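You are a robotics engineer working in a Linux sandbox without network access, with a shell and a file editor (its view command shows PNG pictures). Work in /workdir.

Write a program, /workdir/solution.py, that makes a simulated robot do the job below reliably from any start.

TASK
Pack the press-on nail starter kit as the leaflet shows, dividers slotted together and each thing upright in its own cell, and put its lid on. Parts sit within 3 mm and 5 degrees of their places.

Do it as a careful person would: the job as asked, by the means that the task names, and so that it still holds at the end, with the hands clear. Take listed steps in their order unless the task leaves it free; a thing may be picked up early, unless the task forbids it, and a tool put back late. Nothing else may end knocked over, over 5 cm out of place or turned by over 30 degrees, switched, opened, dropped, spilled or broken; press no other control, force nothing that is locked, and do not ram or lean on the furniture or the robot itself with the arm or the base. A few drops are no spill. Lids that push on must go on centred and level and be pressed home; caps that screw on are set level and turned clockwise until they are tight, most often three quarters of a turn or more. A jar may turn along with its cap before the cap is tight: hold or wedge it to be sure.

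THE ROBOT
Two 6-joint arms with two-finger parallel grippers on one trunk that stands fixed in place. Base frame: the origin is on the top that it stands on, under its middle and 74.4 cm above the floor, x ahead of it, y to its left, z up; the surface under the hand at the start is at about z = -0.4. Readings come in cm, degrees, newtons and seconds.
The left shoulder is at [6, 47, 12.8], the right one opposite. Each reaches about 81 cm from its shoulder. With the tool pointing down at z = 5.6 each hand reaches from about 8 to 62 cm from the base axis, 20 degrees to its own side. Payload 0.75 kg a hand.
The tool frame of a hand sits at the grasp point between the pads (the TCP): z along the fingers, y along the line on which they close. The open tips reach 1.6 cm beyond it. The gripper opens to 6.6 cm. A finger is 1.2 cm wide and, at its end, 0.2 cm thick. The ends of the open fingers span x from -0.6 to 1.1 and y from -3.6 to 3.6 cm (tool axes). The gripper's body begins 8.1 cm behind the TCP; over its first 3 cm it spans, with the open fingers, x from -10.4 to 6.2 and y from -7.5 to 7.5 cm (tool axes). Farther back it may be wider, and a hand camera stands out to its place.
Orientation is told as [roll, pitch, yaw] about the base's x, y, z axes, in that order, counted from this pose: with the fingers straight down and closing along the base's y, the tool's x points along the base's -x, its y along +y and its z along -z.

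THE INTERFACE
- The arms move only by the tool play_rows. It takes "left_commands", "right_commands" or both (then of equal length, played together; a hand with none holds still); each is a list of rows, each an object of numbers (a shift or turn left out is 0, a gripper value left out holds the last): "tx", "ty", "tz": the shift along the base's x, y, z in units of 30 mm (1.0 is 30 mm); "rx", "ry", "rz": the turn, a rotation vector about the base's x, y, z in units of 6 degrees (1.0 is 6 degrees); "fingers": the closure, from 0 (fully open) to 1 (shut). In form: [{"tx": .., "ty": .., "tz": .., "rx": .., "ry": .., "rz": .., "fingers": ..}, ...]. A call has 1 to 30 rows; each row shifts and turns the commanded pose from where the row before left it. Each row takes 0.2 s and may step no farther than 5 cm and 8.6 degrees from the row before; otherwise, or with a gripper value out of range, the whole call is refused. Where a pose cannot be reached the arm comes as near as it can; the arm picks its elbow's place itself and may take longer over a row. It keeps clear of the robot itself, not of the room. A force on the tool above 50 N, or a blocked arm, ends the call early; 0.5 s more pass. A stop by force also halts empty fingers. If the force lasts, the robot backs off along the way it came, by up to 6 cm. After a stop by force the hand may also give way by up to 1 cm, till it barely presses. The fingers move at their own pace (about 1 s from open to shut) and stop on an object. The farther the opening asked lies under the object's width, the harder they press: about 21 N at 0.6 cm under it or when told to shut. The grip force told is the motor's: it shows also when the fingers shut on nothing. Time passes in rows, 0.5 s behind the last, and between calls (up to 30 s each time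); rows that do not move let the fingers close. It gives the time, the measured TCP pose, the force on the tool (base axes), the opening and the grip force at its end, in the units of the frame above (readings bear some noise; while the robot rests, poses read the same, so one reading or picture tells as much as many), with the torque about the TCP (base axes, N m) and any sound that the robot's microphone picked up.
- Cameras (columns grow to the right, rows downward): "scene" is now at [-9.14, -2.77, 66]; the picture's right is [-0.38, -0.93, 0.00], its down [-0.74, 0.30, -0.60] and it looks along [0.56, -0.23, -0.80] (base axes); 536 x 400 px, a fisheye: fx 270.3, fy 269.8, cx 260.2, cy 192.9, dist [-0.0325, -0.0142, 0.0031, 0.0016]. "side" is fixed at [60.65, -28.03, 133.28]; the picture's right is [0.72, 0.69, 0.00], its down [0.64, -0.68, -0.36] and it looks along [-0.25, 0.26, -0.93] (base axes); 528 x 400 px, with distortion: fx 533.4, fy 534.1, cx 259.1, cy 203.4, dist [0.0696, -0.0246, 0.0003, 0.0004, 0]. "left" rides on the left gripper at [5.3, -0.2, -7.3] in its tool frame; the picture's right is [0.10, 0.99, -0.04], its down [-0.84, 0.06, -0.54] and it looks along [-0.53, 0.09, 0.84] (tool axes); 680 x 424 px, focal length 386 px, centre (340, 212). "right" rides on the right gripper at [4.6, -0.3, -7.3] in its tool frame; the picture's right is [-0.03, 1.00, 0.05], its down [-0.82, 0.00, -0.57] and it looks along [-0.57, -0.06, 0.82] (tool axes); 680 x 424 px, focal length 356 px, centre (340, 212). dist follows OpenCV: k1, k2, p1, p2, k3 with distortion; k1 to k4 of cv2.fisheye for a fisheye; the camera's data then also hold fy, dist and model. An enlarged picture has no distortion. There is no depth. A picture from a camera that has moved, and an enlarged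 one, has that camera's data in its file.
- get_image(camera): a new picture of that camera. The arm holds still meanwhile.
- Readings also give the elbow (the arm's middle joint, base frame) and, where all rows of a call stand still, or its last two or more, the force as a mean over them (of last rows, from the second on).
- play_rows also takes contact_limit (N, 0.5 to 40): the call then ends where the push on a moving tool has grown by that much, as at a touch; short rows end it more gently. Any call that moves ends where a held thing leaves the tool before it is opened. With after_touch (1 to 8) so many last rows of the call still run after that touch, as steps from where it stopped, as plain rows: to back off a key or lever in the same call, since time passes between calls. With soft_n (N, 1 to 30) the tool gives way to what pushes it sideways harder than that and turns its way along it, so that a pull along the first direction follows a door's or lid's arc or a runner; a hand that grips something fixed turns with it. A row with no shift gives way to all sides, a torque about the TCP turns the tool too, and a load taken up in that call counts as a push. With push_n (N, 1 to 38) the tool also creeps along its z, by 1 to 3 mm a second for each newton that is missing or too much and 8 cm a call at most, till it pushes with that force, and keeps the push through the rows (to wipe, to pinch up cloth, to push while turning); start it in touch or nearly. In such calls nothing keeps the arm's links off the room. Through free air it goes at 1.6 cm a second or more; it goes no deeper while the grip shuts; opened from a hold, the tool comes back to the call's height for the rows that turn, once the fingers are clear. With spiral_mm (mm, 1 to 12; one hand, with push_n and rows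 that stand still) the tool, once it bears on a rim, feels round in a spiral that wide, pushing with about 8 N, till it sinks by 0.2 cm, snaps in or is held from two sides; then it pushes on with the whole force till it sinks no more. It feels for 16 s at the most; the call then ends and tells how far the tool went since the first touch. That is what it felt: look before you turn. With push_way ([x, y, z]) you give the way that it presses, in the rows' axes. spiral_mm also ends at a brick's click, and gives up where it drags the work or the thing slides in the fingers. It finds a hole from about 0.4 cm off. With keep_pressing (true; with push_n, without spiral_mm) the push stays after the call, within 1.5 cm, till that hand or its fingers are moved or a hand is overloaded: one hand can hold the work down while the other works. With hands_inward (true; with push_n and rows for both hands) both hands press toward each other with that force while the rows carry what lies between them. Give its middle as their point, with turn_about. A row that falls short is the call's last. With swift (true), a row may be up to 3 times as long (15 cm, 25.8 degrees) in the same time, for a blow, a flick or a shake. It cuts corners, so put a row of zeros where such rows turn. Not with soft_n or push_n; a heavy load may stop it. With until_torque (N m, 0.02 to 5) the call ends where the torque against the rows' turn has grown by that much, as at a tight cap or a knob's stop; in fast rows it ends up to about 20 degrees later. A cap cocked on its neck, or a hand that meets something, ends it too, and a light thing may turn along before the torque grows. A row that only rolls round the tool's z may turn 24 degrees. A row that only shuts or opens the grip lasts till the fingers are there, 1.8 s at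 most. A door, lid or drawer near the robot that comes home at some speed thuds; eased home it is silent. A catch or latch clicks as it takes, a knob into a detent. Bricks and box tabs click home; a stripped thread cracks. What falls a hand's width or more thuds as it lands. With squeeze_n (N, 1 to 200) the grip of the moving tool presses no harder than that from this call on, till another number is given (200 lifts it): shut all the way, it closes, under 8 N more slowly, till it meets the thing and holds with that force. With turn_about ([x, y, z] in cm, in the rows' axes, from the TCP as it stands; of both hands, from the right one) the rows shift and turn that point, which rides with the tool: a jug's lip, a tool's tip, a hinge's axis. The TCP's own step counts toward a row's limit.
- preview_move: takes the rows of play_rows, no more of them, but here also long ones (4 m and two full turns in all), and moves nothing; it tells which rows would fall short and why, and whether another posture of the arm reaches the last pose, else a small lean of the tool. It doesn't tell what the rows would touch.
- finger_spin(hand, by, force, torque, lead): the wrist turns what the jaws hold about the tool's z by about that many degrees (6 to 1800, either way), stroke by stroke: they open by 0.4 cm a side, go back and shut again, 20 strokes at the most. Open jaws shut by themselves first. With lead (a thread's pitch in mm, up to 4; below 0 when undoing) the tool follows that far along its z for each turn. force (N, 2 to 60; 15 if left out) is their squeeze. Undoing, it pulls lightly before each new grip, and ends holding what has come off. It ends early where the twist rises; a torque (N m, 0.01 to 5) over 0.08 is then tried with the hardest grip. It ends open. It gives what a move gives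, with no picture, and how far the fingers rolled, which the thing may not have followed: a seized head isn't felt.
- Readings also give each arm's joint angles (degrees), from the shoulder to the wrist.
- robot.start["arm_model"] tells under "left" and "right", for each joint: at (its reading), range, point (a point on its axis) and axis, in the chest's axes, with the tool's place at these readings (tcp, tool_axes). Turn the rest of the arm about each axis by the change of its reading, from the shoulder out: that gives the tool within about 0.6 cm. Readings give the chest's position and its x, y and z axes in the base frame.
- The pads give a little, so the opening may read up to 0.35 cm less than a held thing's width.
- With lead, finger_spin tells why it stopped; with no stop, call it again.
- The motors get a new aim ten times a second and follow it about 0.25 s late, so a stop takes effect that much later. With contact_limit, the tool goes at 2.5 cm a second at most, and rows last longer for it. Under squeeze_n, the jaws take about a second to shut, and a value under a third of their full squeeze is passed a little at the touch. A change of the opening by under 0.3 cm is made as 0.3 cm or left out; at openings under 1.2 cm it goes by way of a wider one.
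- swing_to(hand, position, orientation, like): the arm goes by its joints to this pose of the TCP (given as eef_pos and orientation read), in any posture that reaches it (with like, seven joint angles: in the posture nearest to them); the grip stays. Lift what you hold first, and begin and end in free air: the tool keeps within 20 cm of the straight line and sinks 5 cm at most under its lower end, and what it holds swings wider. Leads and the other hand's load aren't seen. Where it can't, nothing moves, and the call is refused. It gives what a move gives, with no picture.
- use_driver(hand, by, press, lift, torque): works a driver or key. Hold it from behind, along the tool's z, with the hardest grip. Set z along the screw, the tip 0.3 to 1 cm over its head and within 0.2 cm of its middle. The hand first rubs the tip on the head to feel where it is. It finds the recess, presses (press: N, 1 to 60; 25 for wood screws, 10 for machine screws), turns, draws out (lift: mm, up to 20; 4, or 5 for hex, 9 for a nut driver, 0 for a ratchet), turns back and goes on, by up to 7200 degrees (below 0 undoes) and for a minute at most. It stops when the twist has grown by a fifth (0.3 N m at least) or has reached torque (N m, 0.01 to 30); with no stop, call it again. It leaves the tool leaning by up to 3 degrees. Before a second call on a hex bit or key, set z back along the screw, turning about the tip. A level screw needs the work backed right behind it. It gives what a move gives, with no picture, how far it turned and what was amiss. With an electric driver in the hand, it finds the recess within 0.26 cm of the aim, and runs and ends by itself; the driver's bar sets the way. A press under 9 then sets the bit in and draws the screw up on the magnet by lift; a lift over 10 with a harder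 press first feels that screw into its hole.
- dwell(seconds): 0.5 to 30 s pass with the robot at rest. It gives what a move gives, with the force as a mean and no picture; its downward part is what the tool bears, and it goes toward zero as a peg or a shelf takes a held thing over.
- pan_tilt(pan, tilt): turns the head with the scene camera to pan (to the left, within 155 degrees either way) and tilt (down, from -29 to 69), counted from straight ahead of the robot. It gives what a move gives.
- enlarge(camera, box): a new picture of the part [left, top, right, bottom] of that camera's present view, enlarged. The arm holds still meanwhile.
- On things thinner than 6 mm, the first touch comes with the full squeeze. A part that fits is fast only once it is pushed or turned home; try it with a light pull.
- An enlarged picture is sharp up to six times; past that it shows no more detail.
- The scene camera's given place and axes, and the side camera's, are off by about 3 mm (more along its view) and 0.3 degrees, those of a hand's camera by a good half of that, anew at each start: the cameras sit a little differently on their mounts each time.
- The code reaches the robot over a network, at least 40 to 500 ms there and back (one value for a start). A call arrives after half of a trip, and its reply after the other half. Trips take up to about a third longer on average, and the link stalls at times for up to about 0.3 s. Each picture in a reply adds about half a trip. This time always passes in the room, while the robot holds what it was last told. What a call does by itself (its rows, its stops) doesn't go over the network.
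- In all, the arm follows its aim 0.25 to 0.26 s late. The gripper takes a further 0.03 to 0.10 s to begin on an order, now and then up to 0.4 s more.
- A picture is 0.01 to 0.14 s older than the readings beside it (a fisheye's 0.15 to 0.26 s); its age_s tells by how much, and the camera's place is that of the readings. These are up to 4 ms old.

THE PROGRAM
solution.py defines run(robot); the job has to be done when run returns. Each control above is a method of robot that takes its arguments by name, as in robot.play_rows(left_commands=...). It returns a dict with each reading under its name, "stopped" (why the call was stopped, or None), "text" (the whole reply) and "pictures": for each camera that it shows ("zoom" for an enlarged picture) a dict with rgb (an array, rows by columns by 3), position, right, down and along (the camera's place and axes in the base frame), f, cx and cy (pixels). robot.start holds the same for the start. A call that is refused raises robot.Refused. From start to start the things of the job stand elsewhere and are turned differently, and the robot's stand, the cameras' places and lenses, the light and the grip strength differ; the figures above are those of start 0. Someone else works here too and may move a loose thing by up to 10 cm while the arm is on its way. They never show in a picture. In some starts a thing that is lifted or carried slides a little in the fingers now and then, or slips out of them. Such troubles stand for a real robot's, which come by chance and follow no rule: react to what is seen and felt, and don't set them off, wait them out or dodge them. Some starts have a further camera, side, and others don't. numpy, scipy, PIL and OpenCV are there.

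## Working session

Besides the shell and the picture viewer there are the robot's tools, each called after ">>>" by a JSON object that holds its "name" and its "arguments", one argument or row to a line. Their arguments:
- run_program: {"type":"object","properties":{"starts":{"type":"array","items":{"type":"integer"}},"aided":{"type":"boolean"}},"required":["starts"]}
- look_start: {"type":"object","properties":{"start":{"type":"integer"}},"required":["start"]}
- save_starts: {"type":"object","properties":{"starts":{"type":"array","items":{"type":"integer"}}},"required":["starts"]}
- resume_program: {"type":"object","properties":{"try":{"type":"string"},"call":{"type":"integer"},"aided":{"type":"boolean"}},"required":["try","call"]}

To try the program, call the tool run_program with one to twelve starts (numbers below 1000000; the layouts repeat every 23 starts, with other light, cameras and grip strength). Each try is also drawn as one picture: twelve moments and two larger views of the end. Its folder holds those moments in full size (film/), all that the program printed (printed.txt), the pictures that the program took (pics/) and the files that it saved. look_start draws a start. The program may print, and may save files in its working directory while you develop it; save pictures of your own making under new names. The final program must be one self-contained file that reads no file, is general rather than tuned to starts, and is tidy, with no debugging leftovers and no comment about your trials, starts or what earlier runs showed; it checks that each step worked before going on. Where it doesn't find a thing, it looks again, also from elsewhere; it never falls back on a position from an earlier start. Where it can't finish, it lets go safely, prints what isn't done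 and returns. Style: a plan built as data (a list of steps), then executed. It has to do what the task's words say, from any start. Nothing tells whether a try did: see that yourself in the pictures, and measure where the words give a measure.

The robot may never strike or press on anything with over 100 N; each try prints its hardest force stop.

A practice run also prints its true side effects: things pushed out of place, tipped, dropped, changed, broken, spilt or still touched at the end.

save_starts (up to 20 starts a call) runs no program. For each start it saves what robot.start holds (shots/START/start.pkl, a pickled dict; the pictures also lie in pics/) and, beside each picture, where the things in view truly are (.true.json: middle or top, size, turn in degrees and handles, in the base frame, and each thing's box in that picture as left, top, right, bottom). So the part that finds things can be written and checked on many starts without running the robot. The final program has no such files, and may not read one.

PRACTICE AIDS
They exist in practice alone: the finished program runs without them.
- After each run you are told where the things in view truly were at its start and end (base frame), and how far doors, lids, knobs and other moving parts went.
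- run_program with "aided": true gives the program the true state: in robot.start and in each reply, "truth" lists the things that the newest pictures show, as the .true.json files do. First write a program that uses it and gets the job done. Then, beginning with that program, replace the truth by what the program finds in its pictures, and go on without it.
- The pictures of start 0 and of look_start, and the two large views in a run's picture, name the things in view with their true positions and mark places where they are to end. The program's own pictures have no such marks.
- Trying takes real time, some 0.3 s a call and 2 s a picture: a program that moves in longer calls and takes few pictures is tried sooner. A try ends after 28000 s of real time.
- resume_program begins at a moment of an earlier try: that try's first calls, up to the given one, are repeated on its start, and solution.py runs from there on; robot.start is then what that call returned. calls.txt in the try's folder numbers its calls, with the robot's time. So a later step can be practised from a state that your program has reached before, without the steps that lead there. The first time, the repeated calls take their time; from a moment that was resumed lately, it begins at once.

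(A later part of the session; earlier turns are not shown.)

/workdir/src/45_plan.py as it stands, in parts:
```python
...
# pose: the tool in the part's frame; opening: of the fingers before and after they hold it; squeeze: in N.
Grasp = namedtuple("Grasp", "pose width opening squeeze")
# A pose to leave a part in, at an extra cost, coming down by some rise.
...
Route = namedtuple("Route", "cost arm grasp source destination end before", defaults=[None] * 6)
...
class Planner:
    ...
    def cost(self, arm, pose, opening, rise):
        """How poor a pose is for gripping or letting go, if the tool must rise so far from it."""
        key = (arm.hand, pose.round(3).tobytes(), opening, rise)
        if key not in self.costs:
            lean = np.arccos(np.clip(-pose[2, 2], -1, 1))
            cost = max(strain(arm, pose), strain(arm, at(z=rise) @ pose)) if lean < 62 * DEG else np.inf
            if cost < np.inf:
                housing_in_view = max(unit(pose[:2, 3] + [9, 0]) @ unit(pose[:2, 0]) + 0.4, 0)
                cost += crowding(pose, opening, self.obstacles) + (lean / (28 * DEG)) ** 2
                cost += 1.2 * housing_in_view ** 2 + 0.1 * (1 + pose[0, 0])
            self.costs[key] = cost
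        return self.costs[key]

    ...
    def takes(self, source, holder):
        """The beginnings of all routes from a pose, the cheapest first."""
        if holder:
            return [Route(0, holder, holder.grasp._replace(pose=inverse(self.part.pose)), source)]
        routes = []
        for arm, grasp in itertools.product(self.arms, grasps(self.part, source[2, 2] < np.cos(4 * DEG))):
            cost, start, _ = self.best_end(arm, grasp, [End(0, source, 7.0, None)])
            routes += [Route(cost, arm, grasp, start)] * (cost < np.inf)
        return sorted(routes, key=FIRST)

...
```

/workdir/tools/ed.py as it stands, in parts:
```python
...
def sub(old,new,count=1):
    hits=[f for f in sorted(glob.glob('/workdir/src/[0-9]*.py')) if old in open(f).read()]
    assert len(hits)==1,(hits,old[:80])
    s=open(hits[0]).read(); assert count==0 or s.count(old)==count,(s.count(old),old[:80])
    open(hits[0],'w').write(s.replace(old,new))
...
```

```bash
cd /workdir && sed -n 1,300p src/50_job.py
```

```text
# ---------------------------------------------------------------- the plan

# Put a part on a base, at a goal in the base's frame, passing through gates on the way down.
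# Let go at some height above the goal; below 0 the part is pressed home.
Step = namedtuple("Step", "part base goal gates release", defaults=[-0.3])
# At this height above its goal the part enters something narrow, with so much play along its
# x and y. It may have more room there if it is skewed by some yaw or shifted along its x.
Gate = namedtuple("Gate", "height play skew shift", defaults=[0.0, 0.0])

CELL_THINGS = ["glue", "oil", "buffer block", "lotion", "base coat", "top coat", "remover", "glitter"]
CASES = ["red case", "blue case"]
# Where the leaflet's panels 4, 5 and 7 show what is in each cell and pocket, from left to right.
CELL_SPOTS = [(805, 155), (846, 163), (885, 168), (927, 183), (73, 407), (115, 416), (156, 430), (198, 440)]
POCKET_SPOTS = [(585, 368), (658, 385)]


def make_plan(cells, pockets):
    """The leaflet's steps in nominal sizes, in stages that are each checked before the next."""
    snug = (0.06, 0.06)
    ribs = Gate(3.2, (0.15, 0.09))
    slot = [Gate(6.2, (0.1, 0.2), skew=20 * DEG), ribs, Gate(1.6, (0.1, 0.12))]
    cell = [Gate(6.2, (0.2, 0.2)), Gate(1.1, (0.15, 0.15))]
    return [
        [Step("long divider", "box", at(0, 0, FLOOR), [Gate(6.2, (0.12, 0.3), skew=14 * DEG), ribs])],
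        [Step(f"short divider {k + 1}", "box", at(x * PITCH, 0, FLOOR, 90 * DEG), slot)
         for k, x in enumerate((0, 1, -1))],
        [Step(name, "box", at((k % 4 - 1.5) * PITCH, (0.5 - k // 4) * PITCH, FLOOR), cell, 0.12)
         for k, name in enumerate(cells)],
        [Step("upper tier", "box", at(0, 0, RIM - 0.45), [Gate(0.45, snug)])],
        [Step(name, "upper tier", at(side * 4.55, 0, 0.8),
              [Gate(2.3, (0.1, 0.15), shift=side * 0.25), Gate(0.65, snug, shift=-side * 0.08)])
         for side, name in zip((-1, 1), pockets)],
        [Step("lid", "upper tier", at(0, 0, 1.35), [Gate(1.7, snug)], -0.8)],
    ]


def read_leaflet(scene, view, leaflet, spots, names):
    """Which of the named things the leaflet shows at each spot, by their colours."""
    patches = [apply(leaflet.pose, on_leaflet(square_grid(6, 2) + spot) * leaflet.scale) for spot in spots]
    seen = np.median(tone(lookup(view.rgb, view.project(patches))), 1)
    known = np.array([scene.tones[KINDS[name].solids[0][1]][1] for name in names])
    return [names[k] for k in linear_sum_assignment(norm((seen[:, None] - known)[..., 1:]) ** 2)[1]]


# ---------------------------------------------------------------- keeping track of things

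def corners(part):
    """The corners of a part's bounding box; those at even places are the lower ones."""
    return np.array(block(*zip(part.shape.low, part.shape.high))[0])


def follow_slide(scene, views, part, frame, angle):
    """Slides a part in a frame's x-z plane and turns it about its y axis, if the views clearly ask for that."""
    pitches = np.unique(square_grid(angle, 0.16 / part.shape.radius))
    poses = [frame @ twist([0, 0, 0, 0, pitch, 0]) @ inverse(frame) @ part.world() for pitch in pitches]
    shifts = np.insert(square_grid(1.2, 0.12), 1, 0, axis=1) @ frame[:3, :3].T
    scores, count = np.zeros((len(poses), len(shifts))), 0
    for view in views:
        edges = scene.edges(view, part, 3 + part.shape.radius / 2)
        slope_map = slopes(view, 0.05 * view.f / norm(part.middle() - view.world()[:3, 3]))
        count += len(edges.local)
        for k, pose in enumerate(poses if len(edges.local) else []):
            points = apply(pose, edges.local)
            normal = across(view, points, edges.along @ pose[:3, :3].T)[1]
            pixels = view.project(points + shifts[:, None])
            scores[k] += edge_scores(slope_map, pixels, normal, edges.step) * len(points)
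    change = np.hypot(pitches[:, None] * part.shape.radius, norm(shifts))
    scores *= 1 - 0.1 * change
    k, j = np.unravel_index(scores.argmax(), scores.shape)
    scene.debug = (scores[change < 0.2].max(), scores[k, j], count, change[k, j])
    slid = scores[k, j] > max(5 + 1.3 * scores[change < 0.2].max(), 8 + 0.2 * count)
    if slid:
        part.place(at(*shifts[j]) @ poses[k])
    return slid


class Bench:
    """The robot, and what it knows of the things before it."""

    def __init__(self, robot):
        self.robot, self.scene = robot, Scene()
        self.arms = [Arm(robot, "left"), Arm(robot, "right")]
        self.parts = {name: Part(name, 1.0 if name == "leaflet" else 0.96) for name in KINDS}
        self.head, self.astray = None, set()

    def holder(self, part):
        return next((arm for arm in self.arms if arm.held is part), None)

    def missing(self):
        return [part for part in self.parts.values() if part not in self.scene.bodies]

    def stack(self, part):
        """The part and those that it stands on, from the bottom up."""
        return [*self.stack(part.parent), part] if isinstance(part, Part) else []

    def park(self, arm):
        if norm((arm.tool.pose - arm.rest)[:3, 3]) > 5:
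            arm.follow(way(self.scene, arm, arm.rest))

    def travel(self, arm, pose, beside=None):
        """Brings an arm to a pose, with the other one parked unless it is to stay beside it."""
        for other in self.arms:
            if other not in (arm, beside):
                self.park(other)
        arm.follow(way(self.scene, arm, pose))

    def overview(self):
        for arm in self.arms:
            self.park(arm)
        return self.head.panorama()

    def survey(self):
        """Finds the leaflet and the box, whose size gives that of the kit, and then the other parts."""
        scene, leaflet, box = self.scene, self.parts["leaflet"], self.parts["box"]
        for pan, tilt in ((0, 55), (8, 50), (-8, 60)):
            self.head, scene.bodies = Head(self.robot, pan, tilt), []
            view = self.overview()
            map_ground(scene, view)
            for part, finder in ((leaflet, find_leaflet), (box, find)):
                if finder(scene, view, part) > PRESENT:
                    size_up(scene, view, part)
                    scene.bodies.append(part)
            if len(scene.bodies) == 2:
                break
        else:
            raise Trouble("the box or the leaflet is not in sight")
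        for part in self.missing():
            part.resize(box.scale)
        self.search(view, self.missing())
        for part in scene.bodies:
            learn_tones(scene, view, part)
        map_ground(scene, view)

    def search(self, view, wanted, least=PRESENT):
        """Looks all over a head view for parts that stand on the table or a tray."""
        scene = self.scene
        for part in wanted:
            last_seen = part.pose
            if find(scene, view, part) > least:
                scene.bodies.append(part)
            else:
                part.pose = last_seen
        for part in wanted:
            if part in scene.bodies:
                set_height(view, part, scene.table if part.name == "box" else ground_level(scene, view, part))
                fit_level(scene, view, part, 1, 0, 0.1, (3, 2))

    def hover(self, arm, point, yaw, height):
        """Brings a hand camera to where it looks at a point, or as near as the arm easily reaches."""
        shoulder = arm.linkage.shoulder[:2]
        reach = point[:2] - 5 * np.array([np.cos(yaw), np.sin(yaw)]) - shoulder
        reach = np.maximum(reach, (10, -np.inf))
        self.travel(arm, at(*shoulder + unit(reach) * np.clip(norm(reach), 24, 54), height, yaw) @ DOWN)

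    def peer(self, point, turn):
        """A view of a point from the nearer empty hand, turned aside from the line of its arm."""
        arm = min(self.arms, key=lambda arm: (bool(arm.held), norm(point - arm.linkage.shoulder)))
        x, y, _ = point - arm.linkage.shoulder
        self.hover(arm, point, np.arctan2(y, max(x, 10)) + turn, 14 + point[2] / 2)
        view = self.head.balanced(self.hand_view(arm))
        view.attach(None)
        fit(self.scene, [(view, part) for part in self.scene.bodies[1:]], {view: spread(view, 0.1, 0.1, 0.3 * DEG, 0.3 * DEG)})
        return view

    def hunt(self, panorama, part):
        """Looks for a part in any pose with the hand cameras: where it seems to be, and then elsewhere."""
        sightings, box, tried = Sightings(self.scene, part, panorama), self.parts["box"], []
        guess, lookouts = part.pose, box.middle() + [(0, 0, 0), (0, 22, 0), (0, -22, 0), (8, 0, 0)]
        if find(self.scene, panorama, part) > PRESENT or part not in self.astray:
            guess = part.pose
        for lookout in [apply(guess, part.shape.middle), *lookouts]:
            sightings.add(self.peer(lookout, 0))
            tried.append(sightings.likeliest(lookout, tried))
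            for side in SIDES:
                sightings.add(self.peer(tried[-1], side * 90 * DEG))
            if sightings.pin_down(tried[-1], guess) > 1.3 * PRESENT:
                self.scene.bodies.append(part)
                if np.all(np.abs(apply(inverse(box.pose), part.middle()))[:2] < box.shape.high[:2]):
                    part.attach(box)
                self.astray.add(part)
                return
        part.pose = guess

    def lose(self, part, astray=True):
        """Notes that a part has to be looked for. If it is astray, it may have tumbled."""
        self.scene.bodies.remove(part)
        part.attach(None)
        if astray:
            self.astray.add(part)

    def take_stock(self):
        """Checks, with the arms aside, that all is where it is thought to be, and looks for what is not."""
        view, box = self.overview(), self.parts["box"]
        for part in self.scene.bodies[1:]:
            if not part.parent and not self.locate(view, part):
                self.lose(part, astray=False)
        self.search(view, [part for part in self.missing() if part not in self.astray], 1.8 * PRESENT)
        self.search(view, [part for part in self.missing() if part is box])
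        close = self.head_view([box], 3)
        for part in self.scene.load(box):
            if "divider" not in part.name and part not in self.astray:
                fit(self.scene, [(close, part)], {part: self.looseness(part)})
        for part in self.missing():
            if part is not box:
                self.hunt(view, part)
        self.search(view, self.missing())
        if not self.missing():
            map_ground(self.scene, view)

    def locate(self, view, part):
        """Follows a standing part to its place nearby. False if a head view has a good sight of it not being there."""
        scene, turns = self.scene, part.has_yaw()
        if shown_pixels(scene, view, part)[2] < min(0.4, 2 / part.shape.radius):
            return True
        found = [(PRESENT * (0.8 + 0.06 * part.shape.radius), part.pose)]
        fit_level(scene, view, part, 0.3, 0, 3 * DEG * turns)
        found.append((presence(scene, view, part), part.pose))
        if found[1][0] < 0.4:
            settle(scene, view, part, 1.5, np.arange(-10, 11, 2) * DEG if turns else [0])
            found.append((presence(scene, view, part) - 0.05, part.pose))
        part.pose = max(found, key=FIRST)[1]
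        return part.pose is not found[0][1]

    def head_view(self, parts, margin=1.5):
        """An enlarged view of these parts, with what the arms cover marked."""
        points = np.vstack([apply(part.world(), corners(part)) for part in parts])
        view = self.head.zoom(np.vstack([points + margin, points - margin]))
        for arm in self.arms:
            arm.hide(view)
        return view

    def hand_view(self, arm):
        view = arm.view()
        arm.hide_fingers(view, 7)
        for other in self.arms:
            if other is not arm and other.held:
                other.hide(view)
        return view

    def looseness(self, part):
        """How far a part may be from where it is thought to be, as a covariance."""
        if part in self.astray:
            return spread(part, 0.25, 0.15, 3 * DEG, 3 * DEG * part.has_yaw())
        if part.parent in self.scene.bodies and part.name not in CELL_THINGS:
            return spread(part, 0.05, 0.12, 1.5 * DEG, 1 * DEG)
        if not self.holder(part):
            return spread(part, 0.25, 0.03 if part.parent else 0.12, 0.3 * DEG, 2 * DEG * part.has_yaw())
        to_part = inverse(part.pose)
        transfer = np.array([untwist(to_part @ twist(1e-4 * e) @ part.pose) for e in np.eye(6)]).T / 1e-4
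        transfer[5] *= bool(part.kind.turns)
        slide = np.diag([0.15, 0.04, 0.15, 0.7 * DEG, 2 * DEG, 0.7 * DEG])
        return transfer @ slide ** 2 @ transfer.T + 1e-8 * np.eye(6)

    def look(self, arm, parts, rival=None, in_free_air=False):
        """Measures the tool and these parts in one fit to the hand camera and the head camera.

        The parts are a stack from the bottom up, or one that the last is held over.
        A rival is another pose that the last may have.
        """
        scene, head, hand = self.scene, self.head_view(parts), self.hand_view(arm)
        standing, last = [part for part in parts if part is not arm.held], parts[-1]
        for part in standing:
            if not part.parent and part not in self.astray and not self.locate(head, part):
                self.lose(part, astray=False)
                raise Trouble(f"the {part.name} is not where it was")
        arm.tool.pose, covariance = arm.calibration.predict(arm.q)
        before = {body: body.pose for body in [arm.tool, *parts]}
        if covariance[3:, 3:].trace() > (1.5 * DEG) ** 2 and standing:
            swivel(scene, hand, standing, 8 * DEG)
        elif in_free_air:
            follow_slide(scene, (hand, head), last, arm.tool.pose @ PADS, 25 * DEG)
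        elif last is arm.held:
            parts = parts if last.kind.turns else standing
        elif parts == [last] or last.name in CELL_THINGS:
            level = at(*last.middle()) @ twist([0, 0, 0, np.pi / 2, 0, 0])
            follow_slide(scene, (hand, head), last, level, 8 * DEG * last.has_yaw())
        free = {arm.tool: covariance} | {part: self.looseness(part) for part in parts if part is last or not part.parent}
        sights = list(itertools.product((hand, head), parts))
        fitted = fit(scene, sights, free, (12, 10, 8, 5, 3, 2), {arm.tool: before[arm.tool]})
        if rival is not None:
            first = (1.15 * clarity(scene, (hand, head), [last]), last.pose)
            last.pose = rival
            fit(scene, [(hand, last), (head, last)], {last: free[last]})
            last.pose = max(first, (clarity(scene, (hand, head), [last]), last.pose), key=FIRST)[1]
        if clarity(scene, [hand], standing) < 0.25:
            for body in free:
                body.pose = before[body]
            raise Trouble(f"the hand camera does not show the {standing[0].name}")
        arm.calibration.correct(arm.tool.pose, fitted[arm.tool])

    def calibrate(self, arm):
        """Looks at the things on the arm's side, and at the box, from several postures."""
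        side, box = np.sign(arm.linkage.shoulder[1]), self.parts["box"]
        own = [part for part in self.scene.bodies[1:] if side * (part.middle() - box.middle())[1] > 12] or [box]
        mounted = arm.find_mount()
        for parts, yaw, height in ((own, 0, 18), (own, 50, 12), (own, -80, 15), ([box], -80, 13), ([box], 0, 15)):
            self.hover(arm, np.mean([part.middle() for part in parts], 0), side * yaw * DEG, height)
            mounted = mounted or arm.find_mount()
```

```bash
cd /workdir && sed -n 300,570p src/50_job.py; cat src/dbg.py src/drop.py
```

```text
            mounted = mounted or arm.find_mount()
            self.look(arm, parts)

    def free_spots(self, part):
        """Poses on the bare table, between the arms, where a part can wait for another grasp."""
        scene, view = self.scene, self.head.reference
        steep = norm(slopes(view, 1.0).reshape(*view.clear.shape, -1))
        cell = 0.25
        rough = lookup(cv2.dilate(steep, np.ones((3, 3))), map_pixels(view, scene.table, cell)) > 0.1
        room = ndimage.distance_transform_edt(~rough) * cell
        rows, columns = np.nonzero(room[::4, ::4] > 1.5)
        places = MAP_CORNER + np.c_[columns, rows]
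        stretch = np.max([norm(places - arm.linkage.shoulder[:2]) for arm in self.arms], 0)
        order = np.argsort(stretch + 3 * np.maximum(13 - norm(places), 0))
        foot = np.array(list(itertools.product(*np.linspace(part.shape.low, part.shape.high, 5).T[:2], [0])))
        others = scene.others(part)
        spots = []
        for place, yaw in itertools.product(places[order[:600]], np.array([90, 60, 120]) * DEG):
            pose = at(*place, scene.table, yaw)
            points = apply(pose, foot)
            if (len(spots) < 8 and all(norm(spot[:2, 3] - place) > 3.5 for spot in spots)
                    and lookup(room, (points[:, :2] - MAP_CORNER) / cell).min() > 1.0
                    and clearance(points + UP, others, 2.0) == 2.0):
                spots.append(pose)
        return spots


# ---------------------------------------------------------------- doing the job

# Where to aim, beside a gate's middle, in one attempt after the other.
NUDGES = 0.08 * np.array([(0, 0), (0, 0), (0, 0), (1, 0), (0, 1), (-1, 0), (0, -1)])


class Job(Bench):
    def goal(self, step):
        """A step's goal at the kit's true size, as a frame that rides on its base."""
        goal = Body(step.goal.copy(), parent=self.parts.get(step.base))
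        goal.pose[:3, 3] *= goal.parent.scale if goal.parent else 1
        return goal

    def is_done(self, step, within):
        part, goal = self.parts[step.part], self.goal(step)
        if part.parent is not goal.parent:
            return False
        miss = inverse(goal.pose) @ part.pose
        angle = norm(untwist(miss)[3:6 if part.kind.turns else 5])
        distance = norm((apply(miss, part.shape.middle) - part.shape.middle) * [1, 1, 0.8])
        return distance + 0.08 * (part in self.astray) < within and angle < 4 * DEG

    def grip(self, part, route):
        """Closes a hand on a part that stands somewhere, or that the other hand holds out."""
        arm, grasp = route.arm, route.grasp
        part.place(max(alike(part, part.world()), key=lambda pose: np.vdot(pose[:3, :3], route.source[:3, :3])))

        def short_of(distance):
            return part.world() @ grasp.pose @ at(z=-distance)

        tips = both_fingers(grasp.opening, FINGER[:1])
        slant = 1 / max(-short_of(0)[2, 2], 0.7)
        arm.set_fingers(FULL_OPENING)
        self.travel(arm, short_of(5.5 * slant), beside=self.holder(part))
        self.look(arm, self.stack(part))
        arm.set_fingers(grasp.opening)
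        arm.align(short_of(2.2 * slant), tips, (0.3, 0.15, 0.4))
        arm.align(short_of(0), tips, (0.15, 0.06 if grasp.width < 1 else 0.1, 0.2), pace=0.6)
        arm.shut(grasp)
        if not arm.grips(grasp):
            if not self.holder(part):
                self.lose(part)
            raise Trouble(f"the fingers did not get the {part.name}")
        part.attach(arm.tool)
        part.pose = twist(untwist(part.pose @ grasp.pose) * [1, 0, 1, 0, 1, 0]) @ inverse(grasp.pose)
        arm.held, arm.grasp, arm.source, arm.attempts = part, grasp, part.world(), 0
        self.astray.discard(part)

    def pick(self, part, route):
        self.grip(part, route)
        arm, lifted = route.arm, at(z=1.2) @ route.arm.tool.pose
        arm.follow(arm.line(arm.tool.pose, lifted, 0.25) + arm.line(lifted, at(z=3) @ lifted, 0.8))
        self.look(arm, [part], in_free_air=True)

    def hand_over(self, part, route):
        giver = route.before.arm
        self.travel(giver, route.before.destination @ inverse(part.pose))
        self.look(giver, [part], in_free_air=True)
        self.grip(part, route)
        giver.held = None
        giver.set_fingers(giver.grasp.opening)
        giver.move(giver.tool.pose @ at(z=-8), 0.6)
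        giver.set_fingers(FULL_OPENING)
        self.look(route.arm, [part], in_free_air=True)

    def let_go(self, arm, base):
        """Leaves the held part on a base. The fingers open wide only when they are above both."""
        top = max(apply(part.world(), part.shape.points)[:, 2].max() for part in [arm.held, *self.stack(base)])
        arm.held.attach(base)
        arm.held = None
        arm.set_fingers(arm.grasp.opening)
        tip = apply(arm.tool.pose, [0, 0, TIP])
        free = arm.tool.pose @ at(z=max(top + 2.2 - tip[2], 6) / min(arm.tool.pose[2, 2], -0.7))
        free[2, 3] = max(free[2, 3], top + 3)
        aside = free @ at(y=2.5 * np.sign((arm.linkage.shoulder - free[:3, 3]) @ free[:3, 1]))
        arm.follow(arm.line(arm.tool.pose, free, 0.6) + arm.line(free, aside, 1.0))
        arm.set_fingers(FULL_OPENING)

    def seat(self, arm, step, goal):
        """Lowers the held part through a step's gates to its goal, and lets go."""
        part, feet, supports = arm.held, corners(arm.held)[::2], self.stack(goal.parent)

        def above(height, gate=Gate(0, 0), nudge=(0, 0)):
            return goal.world() @ at(*nudge) @ at(gate.shift, 0, height, gate.skew)

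        def entry(gates):
            return above(gates[0].height + 1.4, gates[0]) @ inverse(part.pose)

        def bring(pose, pace=0.4):
            arm.move(pose @ inverse(part.pose), pace, touching=True)

        gates = min(([gate._replace(height=gate.height * part.scale, skew=side * gate.skew) for gate in step.gates]
                     for side in SIDES), key=lambda gates: strain(arm, entry(gates)))
        nudges = {gate: iter(NUDGES) for gate in gates}
        self.travel(arm, entry(gates))
        self.look(arm, [*supports, part], in_free_air=True)
        first_seen = goal.world()
        while norm((goal.world() - first_seen)[:3, 3]) < 1.2:
            heights = apply(inverse(goal.world()) @ part.world(), feet)[:, 2]
            gate = next((gate for gate in gates if gate.height < heights.max() + 0.17), None)
            if gate is None:
                if step.release > 0:
                    arm.align(above(step.release), np.zeros(3), (0.06, 0.06, 0.12), part.pose, 0.4)
                else:
                    bring(above(step.release))
                self.let_go(arm, goal.parent)
                released, part.pose = part.pose, goal.pose
                self.look(arm, [*supports, part], released)
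                return
            if heights.min() < gate.height + 0.25:
                bring(above(gate.height + 0.9))
                self.look(arm, [*supports, part], in_free_air=gate is gates[0])
            nudge = next(nudges[gate], None)
            if nudge is None:
                break
            arm.align(above(gate.height + 0.5, gate, nudge), feet, (*gate.play, 0.25), part.pose, 0.6)
            bring(above(max(gate.height - 0.8, -0.25), gate, nudge))
            if gate.skew:
                bring(above(gate.height - 1.6), 0.6)
            self.look(arm, [*supports, part], in_free_air=len(gates) == 1)
        raise Trouble(f"the {part.name} does not go in")

    def waiting_places(self, step):
        """Steps that leave the part where it can be grasped anew, each with its cost."""
        part = self.parts[step.part]
        places = [(9 if "divider" in part.name else 3, Step(step.part, None, spot, [Gate(0.5, (0.2, 0.2))]))
                  for spot in self.free_spots(part)]
        if part.kind is SHORT_DIVIDER:
            taken = [other.pose[0, 3] for other in self.scene.bodies if other.kind is part.kind and other.parent]
            places += [(2, step._replace(goal=at(x, 0, FLOOR, 90 * DEG)))
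                       for x in (-PITCH, PITCH) if all(abs(x - other) > 2 for other in taken)]
        return places

    def carry_out(self, step):
        """Brings a part to its goal or, if no grasp serves for that, to a place where another one does."""
        part = self.parts[step.part]
        for name in (step.part, step.base):
            if self.parts[name] in self.missing():
                raise Trouble(f"the {name} is not in sight")

        def end(extra, step):
            return End(extra, self.goal(step).world(), step.gates[0].height + 2, step)

        planner, holder = Planner(self.scene, self.arms, part), self.holder(part)
        ends = [end(20 if holder and holder.attempts > 1 else 0, step)]
        if planner.route(part.world(), ends, holder).cost > 7:
            ends += [end(extra + planner.route(end(0, wait).pose, [end(0, step)]).cost, wait)
                     for extra, wait in self.waiting_places(step)]
        route = planner.route(part.world(), ends, holder)
        if route.cost > 20:
            route = min(route, planner.relay(part.world(), ends, holder), key=FIRST)
        if route.cost == np.inf:
            raise Trouble(f"no arm can bring the {part.name} to its place")
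        goal = self.goal(route.end.step)
        goal.place(route.destination)
        if not holder:
            self.pick(part, route.before or route)
        if route.before:
            self.hand_over(part, route)
        route.arm.attempts += 1
        self.seat(route.arm, route.end.step, goal)
        part.pose = min(alike(part, part.pose), key=lambda pose: abs(yaw_of(inverse(step.goal) @ pose)))

    def achieve(self, step, within):
        for _ in range(3):
            if not self.is_done(step, within):
                self.carry_out(step)

    def free_hands(self):
        """Notes what has slipped away, and draws the empty hands back and opens them."""
        for arm in self.arms:
            arm.read(self.robot.dwell(seconds=0.5))
            if arm.held and arm.opening < max(0.25 * arm.grasp.width, arm.grasp.width - 0.5):
                self.lose(arm.held)
                arm.held = None
            if not arm.held and arm.opening < FULL_OPENING - 0.3:
                arm.set_fingers(max(arm.opening + 0.5, 1.3))
                arm.move(arm.tool.pose @ at(z=-4))
                self.park(arm)
                arm.set_fingers(FULL_OPENING)

    def put_aside(self):
        """Sets down what the hands hold, on the bare table or where it came from, and parks them."""
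        self.free_hands()
        for arm in self.arms:
            if arm.held:
                ends = [End(0, spot, 2.0, None) for spot in self.free_spots(arm.held) or [arm.source]]
                route = Planner(self.scene, self.arms, arm.held).route(arm.held.world(), ends, arm)
                self.travel(arm, (route.destination if route.arm else arm.source) @ inverse(arm.held.pose))
                self.let_go(arm, None)
            self.park(arm)

    def persist(self, action, *arguments):
        """Does something; after trouble, it takes stock and tries again."""
        for attempt in range(5):
            try:
                if attempt:
                    self.free_hands()
                    self.take_stock()
                return action(*arguments)
            except Trouble as trouble:
                last = trouble
        raise last

    def complete(self, stage):
        """Carries out the steps of a stage until a check of them all finds them done.

        A step that fails for good is taken up again after the others, which may have been in its way.
        """
        reason = Trouble("a part does not stay in its place")
        for within in (0.2, 0.25, 0.3):
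            for step in stage:
                try:
                    self.persist(self.achieve, step, within)
                except Trouble as trouble:
                    reason = trouble
                    self.put_aside()
            self.persist(self.take_stock)
            if all(self.is_done(step, within + 0.05) for step in stage):
                return
        raise reason


def run(robot):
    job, plan = Job(robot), make_plan(CELL_THINGS, CASES)
    try:
        job.survey()
        view, leaflet = job.head.reference, job.parts["leaflet"]
        plan = make_plan(read_leaflet(job.scene, view, leaflet, CELL_SPOTS, CELL_THINGS),
                         read_leaflet(job.scene, view, leaflet, POCKET_SPOTS, CASES))
        for arm in reversed(job.arms):
            job.persist(job.calibrate, arm)
        while plan:
            job.complete(plan[0])
            plan.pop(0)
    except Trouble as trouble:
        undone = [step.part for stage in plan for step in stage if not job.is_done(step, 0.3)]
        print(f"Stopped because {trouble}. Not packed: {', '.join(undone)}.")
        with contextlib.suppress(Trouble):
            job.persist(job.put_aside)


# ---- development wrapper: logs every call
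import pickle as _pk, time as _tm, os as _os, traceback as _tb
np.set_printoptions(precision=2,suppress=True,linewidth=250,floatmode='fixed',legacy='1.25')
class _Rec:
    def __init__(s, robot):
        s._r=robot; s.Refused=robot.Refused; s.start=robot.start; s.log=[('start',{},s._strip(robot.start))]; s.t0=_tm.time()
    def _strip(s,r):
        d={k:v for k,v in r.items() if k!='pictures'}
        d['pictures']={c:{a:b for a,b in p.items() if a!='rgb'} for c,p in r.get('pictures',{}).items()}
        return d
    def __getattr__(s,name):
        f=getattr(s._r,name)
        def g(**kw):
            try: r=f(**kw)
            except s.Refused as e:
                s.log.append((name,kw,{'refused':str(e)})); raise
            d=s._strip(r); d['wall']=_tm.time()-s.t0
            s.log.append((name,kw,d))
            if r.get('stopped'): _T('STOPPED',r['stopped'])
            for l in r.get('text','').split('\n'):
                if 'sound' in l or 'heard' in l: _T('SOUND',l)
            return r
        return g
_G={'trace':[],'hook':None,'fit':None}
def _T(*a): _G['trace'].append(f"{len(_G['rec'].log)-1} "+' '.join('%.2f'%x if isinstance(x,(float,np.floating)) else str(x) for x in a))
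def _d(P):
    d=untwist(P); return '[%.1f %.1f %.1f|%.1f %.1f %.1f]'%(*d[:3]*10,*d[3:]/DEG)
def _wrap(cls,name,f):
    o=getattr(cls,name); setattr(cls,name,lambda *a,**k:f(o,*a,**k))
_fit=fit
def fit(scene,sights,free,*a,**k):
    if len(free)>1: _G['fit']=sights
    return _fit(scene,sights,free,*a,**k)
_pres=presence
def presence(scene,view,body):
    r=_pres(scene,view,body); _G.setdefault('pres',{})[body.name]=r; return r
def _i(P):
    d=untwist(P); return '[%.0f %.0f %.0f|%.0f %.0f %.0f]'%tuple(np.rint(np.r_[d[:3]*10,d[3:]/DEG])+0.0)
def _rel(job,p):
    M=inverse(job.goal(_G['steps'][p.name]).world())@p.world()
    M=M@at(yaw=-yaw_of(M)) if not p.kind.turns else min(alike(p,M),key=lambda P:abs(yaw_of(P)))
    return M
def _look(o,job,arm,parts,*a,**k):
    t=arm.tool.pose; b=[p.pose for p in parts]; _G['fit']=None; _G['pres']={}; _G['job']=job
    try: return o(job,arm,parts,*a,**k)
    finally:
        S=_G['fit'] or []; V=list(dict.fromkeys(v for v,_ in S))
        def sup(v,p):
            s=support(v,job.scene.edges(v,p),2); return '%d'%(100*s.mean()) if len(s)>8 else '-'
        def ch(P):
            d=untwist(P); return _i(P) if norm(d[:3])>.15 or norm(d[3:])>1.2*DEG else ''
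        _T(' look',_i(inverse(t)@arm.tool.pose) if norm((t-arm.tool.pose)[:3,3])>.15 else '',
           *[f"{p.name[:3]}{ch(p.pose@inverse(q) if p is arm.held else inverse(q)@p.pose)} {'/'.join(sup(v,p) for v in V)}{' p%d'%(100*_G['pres'][p.name]) if p.name in _G['pres'] else ''}" for p,q in list(zip(parts,b))[-3:]],
           'rel'+_i(_rel(job,parts[-1]))+_true(job,parts[-1]) if len(parts)>=2 and parts[-1].name in _G['steps'] else '')
        if _G['hook']: _G['hook'](job,arm,parts,S,V)
_wrap(Bench,'look',_look); _G['steps']={}
def _co(o,job,step,*a):
    _G['steps'][step.part]=step; _G['job']=job; _T('STEP',step.part); return o(job,step,*a)
_wrap(Job,'carry_out',_co)
def _ts(o,job,*a,**k):
    b={n:p.world() for n,p in job.parts.items()}; _G['pres']={}; _G['job']=job
    try: return o(job,*a,**k)
    finally:
        _T('STOCK','missing',[p.name for p in job.missing()],'moved',[(n,p.middle().round(1).tolist(),round(p.world()[2,2],1)) for n,p in job.parts.items() if norm((p.world()-b[n])[:3,3])>.4],
           *[f"{n[:3]}{_i(_rel(job,job.parts[n]))}p{100*_G['pres'].get(n,0):.0f}" for n in list(_G['steps'])[_G.get('k',0):]])
_wrap(Bench,'take_stock',_ts)
def _cp(o,job,*a,**k):
    _G['k']=len(_G['steps']); return o(job,*a,**k)
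_wrap(Job,'complete',_cp)
def _pick(o,job,part,route):
    f=lambda P:'(%.0f %.0f yaw %.0f bend %.0f)'%(*P[:2,3],yaw_of(P@DOWN)/DEG,route.arm.calibration.solve(P)[2]/DEG)
    _T('pick',route.arm.hand,route.cost,'tilt %.0f'%(np.arccos(min(1,-route.grasp.pose[2,2]))/DEG),f(route.source@route.grasp.pose),f(route.destination@route.grasp.pose)); return o(job,part,route)
_wrap(Job,'pick',_pick)
def _al(o,arm,pose,points,play,offset=np.eye(4),*a,**k):
    n=len(_G['rec'].log); r=o(arm,pose,points,play,offset,*a,**k); n=len(_G['rec'].log)-n
    if n>5: _T('  align',n,_i(inverse(pose)@arm.tool.pose@offset))
    return r
_wrap(Arm,'align',_al)
def _sf(o,arm,*a,**k):
    t=arm.tool.pose; r=o(arm,*a,**k); _T('  grip',float(arm.opening)); return r
_wrap(Arm,'shut',_sf)
def _lg(o,job,*a,**k):
    _T('  letgo'); return o(job,*a,**k)
_wrap(Job,'let_go',_lg)
_fs=follow_slide
def follow_slide(scene,views,part,*a):
    b=part.pose; r=_fs(scene,views,part,*a)
    d=getattr(scene,'debug',(1,0,0))[:3]
    if part.pose is not b or d[1]>3+1.1*d[0]: _T('  SLIDE','%.0f>%.0f/%d'%d,_i(inverse(b)@part.pose) if part.pose is not b else 'no')
    return r
_ti=Trouble.__init__
def _tr(s,*a): _T('TROUBLE',*a); _ti(s,*a)
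Trouble.__init__=_tr
_run=run
def run(robot):
    rec=_G['rec']=_Rec(robot)
    try: _run(rec)
    except Exception as e: _T('CRASH','' if isinstance(e,Trouble) else ' < '.join(f'{f.name}:{f.lineno}' for f in _tb.extract_tb(e.__traceback__)[::-1][:8])+repr(e)); print('CRASH',repr(e)[:200])
    finally:
        open('trace.txt','w').write('\n'.join(_G['trace'])+'\n')
        _pk.dump(rec.log,open('log.pkl','wb')); print('wall',round(_tm.time()-rec.t0),'cpu',round(_tm.process_time()))
_TN={'starter kit box':'box','bow lid':'lid','mini glue bottle':'glue','mini oil bottle':'oil','mini buffer block':'buffer block','mini lotion bottle':'lotion','base coat bottle':'base coat','top coat bottle':'top coat','mini remover bottle':'remover','glitter vial':'glitter','nail case':'red case'}
def _true(job,p):
    L=[t for n,k,r in _G['rec'].log[-2:] for t in r.get('truth',[])]
    B=[t for t in L if t['name']=='starter kit box']; Q=[t for t in L if p.name.startswith(_TN.get(t['name'],t['name'])) or (t['name']=='nail case' and 'case' in p.name)]
    if not B or not Q or p.name=='blue case': return ''
    b=B[-1]; q=min(Q,key=lambda t:norm(t['centre']-p.middle()))
    want=apply(inverse(job.parts['box'].world())@job.goal(_G['steps'][p.name]).world(),p.shape.middle)
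    G=inverse(job.parts['box'].world())@job.goal(_G['steps'][p.name]).world()
    d=(apply(inverse(at(*b['centre'][:2],b['foot_top_z'][0],b['yaw']*DEG)),q['centre'])-want*b['size'][0]/19/p.scale)@G[:3,:3]
    return 'T[%.0f %.0f %.0f|%d]'%(*np.rint(d*10)+0.0,q.get('tilt',0))
def _pd(o,S,*a):
    r=o(S,*a); p=S.part
    L=[t for n,k,q in _G['rec'].log[-3:] for t in q.get('truth',[]) if p.name.startswith(_TN.get(t['name'],t['name'])) or (t['name']=='nail case' and 'case' in p.name)]
    t=min(L,key=lambda t:norm(t['centre']-p.middle())) if L else None
    _T('HUNT',p.name[:3],len(S.charts),'p%.0f'%(100*r),p.middle().round(1).tolist(),'tilt %.0f'%(p.tilt()/DEG),*(['true',t['centre'],t['tilt']] if t else [])); return r
_wrap(Sightings,'pin_down',_pd)
def _col(o,job,arm,parts,*a,**k):
    r=o(job,arm,parts,*a,**k)
    if not arm.held and _G['fit']:
        c=[]
        for v in dict.fromkeys(v for v,_ in _G['fit']):
            px,tn,_=shown_pixels(job.scene,v,parts[-1]); c.append(int(100*likeness(tone(lookup(v.rgb,px)),tn).mean()) if len(px)>5 else -1)
        _G['trace'][-1]+=f' col{c}'
    return r
_wrap(Bench,'look',_col)


# ---- practice only: lets things fall on purpose, to exercise the recovery
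_D={'rng':None,'plan':{}}
_ODDS={'div':0,'cell':.4,'big':.55}
def _dpick(o,job,part,route):
    if _D['rng'] is None: _D['rng']=np.random.default_rng(int(abs(sum(job.robot.start['left_eef_pos']))*100))
    R=_D['rng']
    if part.name not in _D['plan']:
        p=_ODDS['div' if 'divider' in part.name else 'cell' if part.name in CELL_THINGS else 'big']
        _D['plan'][part.name]=[int(R.choice([0,1,1,1,1,2])),R.uniform(.15,1)] if R.random()<p else None
    return o(job,part,route)
_wrap(Job,'pick',_dpick)
def _dfollow(o,arm,path,*a,**k):
    d=arm.held and _D['plan'].get(arm.held.name)
    if d and d[0]==0:
        _D['plan'][arm.held.name]=None; n=min(int(d[1]*len(path)),len(path)-1)
        rows=[dict(r) for r in arm.motors.rows(arm.q,path[:n+3])]; rows[min(n,len(rows)-1)]['fingers']=float(max(0,1-(arm.opening+1.0)/6.6))
        for f in range(0,len(rows),30): arm.play(rows[f:f+30])
        _T('DROP',arm.held.name[:3],n,len(path),arm.held.middle().round(0).tolist())
        arm.follow(arm.line(arm.tool.pose,at(z=4)@arm.tool.pose,1.0)); arm.play([{'fingers':1.0}])
        raise Trouble('dropped')
    if d: d[0]-=1
    return o(arm,path,*a,**k)
_wrap(Arm,'follow',_dfollow)
def _dcomplete(o,job,stage):
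    stage=list(stage)
    while stage:
        try: return o(job,stage)
        except Trouble:
            bad=[s for s in stage if not job.is_done(s,.3)][:1]
            if not bad or bad[0].part not in CELL_THINGS+CASES or any(a.held for a in job.arms): raise
            _T('CRASH skip',bad[0].part); stage=[s for s in stage if s is not bad[0]]
            if job.parts[bad[0].part] in job.missing(): _G['steps'].pop(bad[0].part); job.parts.pop(bad[0].part)
_wrap(Job,'complete',_dcomplete)
```

```bash
cd /workdir && sed -i 's/^Grasp = namedtuple("Grasp", "pose width opening squeeze")/Grasp = namedtuple("Grasp", "pose width opening squeeze", defaults=[200])/' src/45_plan.py && sh tools/build.sh && cat tools/build.sh tools/p1.py tools/h1.py tools/ed.py && time python3 tools/p1.py
```

```text
1979 final.py
cd /workdir; cat src/[0-9]*.py > final.py; cat final.py src/dbg.py > solution.py; python3 -m py_compile solution.py && wc -l final.py
"""plans for the stored tumbled parts, and for flat dividers"""
import sys,time; sys.path.insert(0,'/workdir/tools')
from snap import *
m=module()
class Got(Exception): pass
def show(job,step):
    t=time.time(); R=[]
    job.pick=lambda p,r:R.append(r); job.hand_over=lambda p,r:R.append(r); job.seat=lambda a,s,g:R.append(s.base)
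    try: job.carry_out(step)
    except m.Trouble as e: R.append(str(e))
    f=lambda r:'%s c%.1f tilt %.0f z%.1f lean %.0f>%.0f q%s'%(r.arm.hand,r.cost,np.arccos(np.clip(-r.grasp.pose[2,2],-1,1))/m.DEG,(r.grasp.pose@m.PADS)[2,3],np.arccos(-(r.source@r.grasp.pose)[2,2]*.99999)/m.DEG,np.arccos(-(r.destination@r.grasp.pose)[2,2]*.99999)/m.DEG,(r.arm.calibration.solve((r.source if r.before else r.destination)@r.grasp.pose)[3:]/m.DEG).astype(int)) if isinstance(r,m.Route) else r
    print(step.part,*map(f,R),'%.0fs'%(time.time()-t),sep=' | ')
for a in '11:355 11:454 12:341 13:874 15:852 16:957 17:357 18:841'.split():
    r,c=a.split(':'); d=load(f'/workdir/cache/017_start{r}/{int(c):04d}_hunt.pkl'); job,part,views=d['job'],d['part'],d['views']; m._G['job']=job; job.head.reference=views[0]
    S=m.Sightings(job.scene,part,copy.deepcopy(views[0]))
    for v in views[1:]: S.add(v)
    S.pin_down(S.likeliest(m.apply(d['guess'],part.shape.middle),[]),d['guess']); job.scene.bodies.append(part); job.astray.add(part)
    show(job,m.Step(*d['steps'][part.name]))
for n in ('long divider','short divider 1'):
  for yaw,s in ((0,1),(70,-1),(130,1)):
    d=load(f'/workdir/cache/017_start11/0264_hunt.pkl'); job=d['job']; job.head.reference=d['views'][0]; p=job.parts[n]; p.attach(None); p.pose=m.at(18,20,0.2,yaw*m.DEG)@m.twist([0,0,0,s*np.pi/2,0,0]); show(job,m.Step(*d['steps'][n]))
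"""h1.py [-v] run[:call] ... re-runs stored hunts under the new code"""
import sys,time; sys.path.insert(0,'/workdir/tools')
from snap import *
m=module(); ims=[]; cv2=m.cv2; show='-v' in sys.argv; out=[]
for a in [a for a in sys.argv[1:] if a!='-v']:
  r,_,c=a.partition(':')
  for f in files(r if '_' in r else '017_start'+r,'hunt'):
    if c and int(c)!=int(os.path.basename(f)[:4]): continue
    d=load(f); job,part,views=d['job'],d['part'],d['views']; m._G['job']=job
    S=m.Sightings(job.scene,part,views[0])
    for v in views[1:]: S.add(v)
    p=S.likeliest(m.apply(d["guess"],part.shape.middle),[]); S.pin_down(p,d['guess']); t=m._G['trace'][-1]
    v=[float(x) for x in m.__dict__.setdefault('re',__import__('re')).findall(r'-?\d+\.?\d*',t.split('HUNT')[1][4:])]
    e=np.array(v[2:5])-v[6:9]; B=[t for t in d['truth'] if 'box' in t['name']]
    if B: e-=job.parts['box'].middle()-B[-1]['centre']
    out.append(f"{f.split('start')[1][:7]} {part.name[:3]} p{v[1]:.0f} t{v[5]:.0f}/{v[9]:.0f} e{10*m.norm(e):.0f}")
    for v in views[:4]*show:
        R=int(1.3*part.shape.radius*v.f/m.norm(part.middle()-v.world()[:3,3]))+8
        c0=np.clip(v.project(np.array(p)).astype(int),R,v.size-R); im=draw(vars(m),job.scene,v,[part],2); ch=cv2.resize(S.charts[v][...,0],None,fx=6,fy=6)
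        sl=np.s_[2*(c0[1]-R):2*(c0[1]+R),2*(c0[0]-R):2*(c0[0]+R)]; ims.append(cv2.resize(np.hstack([im[sl],np.repeat(np.clip(80+170*ch[sl],0,255).astype('u1')[...,None],3,2)]),(340,170),interpolation=cv2.INTER_AREA))
print(' | '.join(out))
if show: save(ims,4)
import glob
def sub(old,new,count=1):
    hits=[f for f in sorted(glob.glob('/workdir/src/[0-9]*.py')) if old in open(f).read()]
    assert len(hits)==1,(hits,old[:80])
    s=open(hits[0]).read(); assert count==0 or s.count(old)==count,(s.count(old),old[:80])
    open(hits[0],'w').write(s.replace(old,new))
def redef(head,new):
    """replaces the def/class starting with head (with its indentation) by new"""
    hits=[f for f in sorted(glob.glob('/workdir/src/[0-9]*.py')) if '\n'+head in open(f).read()]
    assert len(hits)==1,(hits,head)
    L=open(hits[0]).read().split('\n'); I=[k for k,l in enumerate(L) if l.startswith(head)]; assert len(I)==1,head; i=I[0]; ind=len(head)-len(head.lstrip()); j=i+1
    while j<len(L) and (not L[j].strip() or len(L[j])-len(L[j].lstrip())>ind): j+=1
    e=j
    while not L[j-1].strip(): j-=1
    if new.strip(): L[i:j]=new.strip('\n').split('\n')
    else: L[i:e]=[]
    open(hits[0],'w').write('\n'.join(L).rstrip('\n')+'\n')Traceback (most recent call last):
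  File "/workdir/tools/p1.py", line 18, in <module>
    show(job,m.Step(*d['steps'][part.name]))
    ~~~~^^^^^^^^^^^^^^^^^^^^^^^^^^^^^^^^^^^^
  File "/workdir/tools/p1.py", line 9, in show
    try: job.carry_out(step)
         ~~~~~~~~~~~~~^^^^^^
  File "sol", line 2010, in <lambda>
  File "sol", line 2039, in _co
  File "sol", line 1885, in carry_out
  File "sol", line 1351, in route
  File "sol", line 1341, in takes
TypeError: can't multiply sequence by non-int of type 'numpy.bool'

real	0m2.889s
user	0m3.215s
sys	0m0.146s
```

```bash
cd /workdir/tools && cat > e10.py <<'EOF'
from ed import *
sub('''            routes += [Route(cost, arm, grasp, start)] * (cost < np.inf)
''','''            if cost < np.inf:
                routes.append(Route(cost, arm, grasp, start))
''')
EOF
python3 e10.py && cd .. && sh tools/build.sh && (python3 tools/h1.py 11:796 15:714 15:780 15:852 16:957 13:874 17:357 21:813 > /tmp/h1.txt 2>&1 &  time python3 tools/p1.py; wait; cat /tmp/h1.txt)
```

```text
1980 final.py
oil | left c0.1 tilt 90 z1.7 lean 1>39 q[-26  35  46] | right c10.3 tilt 12 z4.3 lean 39>12 q[ 24  40 138] | box | 9s
lotion | left c13.5 tilt 50 z4.3 lean 42>50 q[-85  36 -49] | None | 6s
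buffer block | no arm can bring the buffer block to its place | 1s
red case | no arm can bring the red case to its place | 1s
lid | right c1.1 tilt 160 z0.6 lean 20>63 q[65 38 94] | left c12.7 tilt 34 z3.1 lean 63>34 q[-69  34  79] | upper tier | 1s
blue case | no arm can bring the blue case to its place | 1s
lotion | left c12.9 tilt 150 z0.7 lean 26>63 q[-95  30 107] | right c24.7 tilt 24 z4.5 lean 63>24 q[95 27 57] | box | 7s
red case | left c3.8 tilt 30 z0.6 lean 27>32 q[-14  48  37] | right c22.3 tilt 34 z1.6 lean 32>34 q[ 13  54 143] | None | 1s
long divider | left c0.5 tilt 90 z1.5 lean 20>47 q[-31  34 -30] | right c10.8 tilt 12 z1.8 lean 47>12 q[33 40 60] | box | 2s
long divider | left c0.6 tilt 90 z1.5 lean 20>47 q[-34  38 131] | right c10.9 tilt 12 z1.8 lean 47>12 q[  30   38 -153] | box | 2s
long divider | left c1.0 tilt 90 z1.5 lean 20>47 q[-29  34 147] | right c11.3 tilt 12 z1.8 lean 47>12 q[33 40 60] | box | 2s
short divider 1 | left c0.6 tilt 90 z1.5 lean 20>45 q[-36  34 -32] | right c11.3 tilt 0 z2.1 lean 45>0 q[32 33 22] | box | 2s
short divider 1 | left c0.6 tilt 90 z1.5 lean 20>45 q[-35  34 145] | right c11.2 tilt 0 z2.1 lean 45>0 q[32 33 22] | box | 2s
short divider 1 | left c1.0 tilt 90 z1.5 lean 20>45 q[-30  30 138] | right c11.8 tilt 0 z2.1 lean 45>0 q[35 36 56] | box | 2s
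11/0796 blu p55 t0/0 e152 | 15/0714 red p51 t0/0 e2 | 15/0780 blu p48 t0/0 e75 | 15/0852 lid p40 t180/180 e2 | 16/0957 blu p53 t179/0 e130 | 13/0874 red p58 t179/180 e1 | 17/0357 lot p48 t165/164 e1 | 21/0813 lid p72 t30/30 e2
real	1m11.554s
user	2m0.464s
sys	0m0.879s
```

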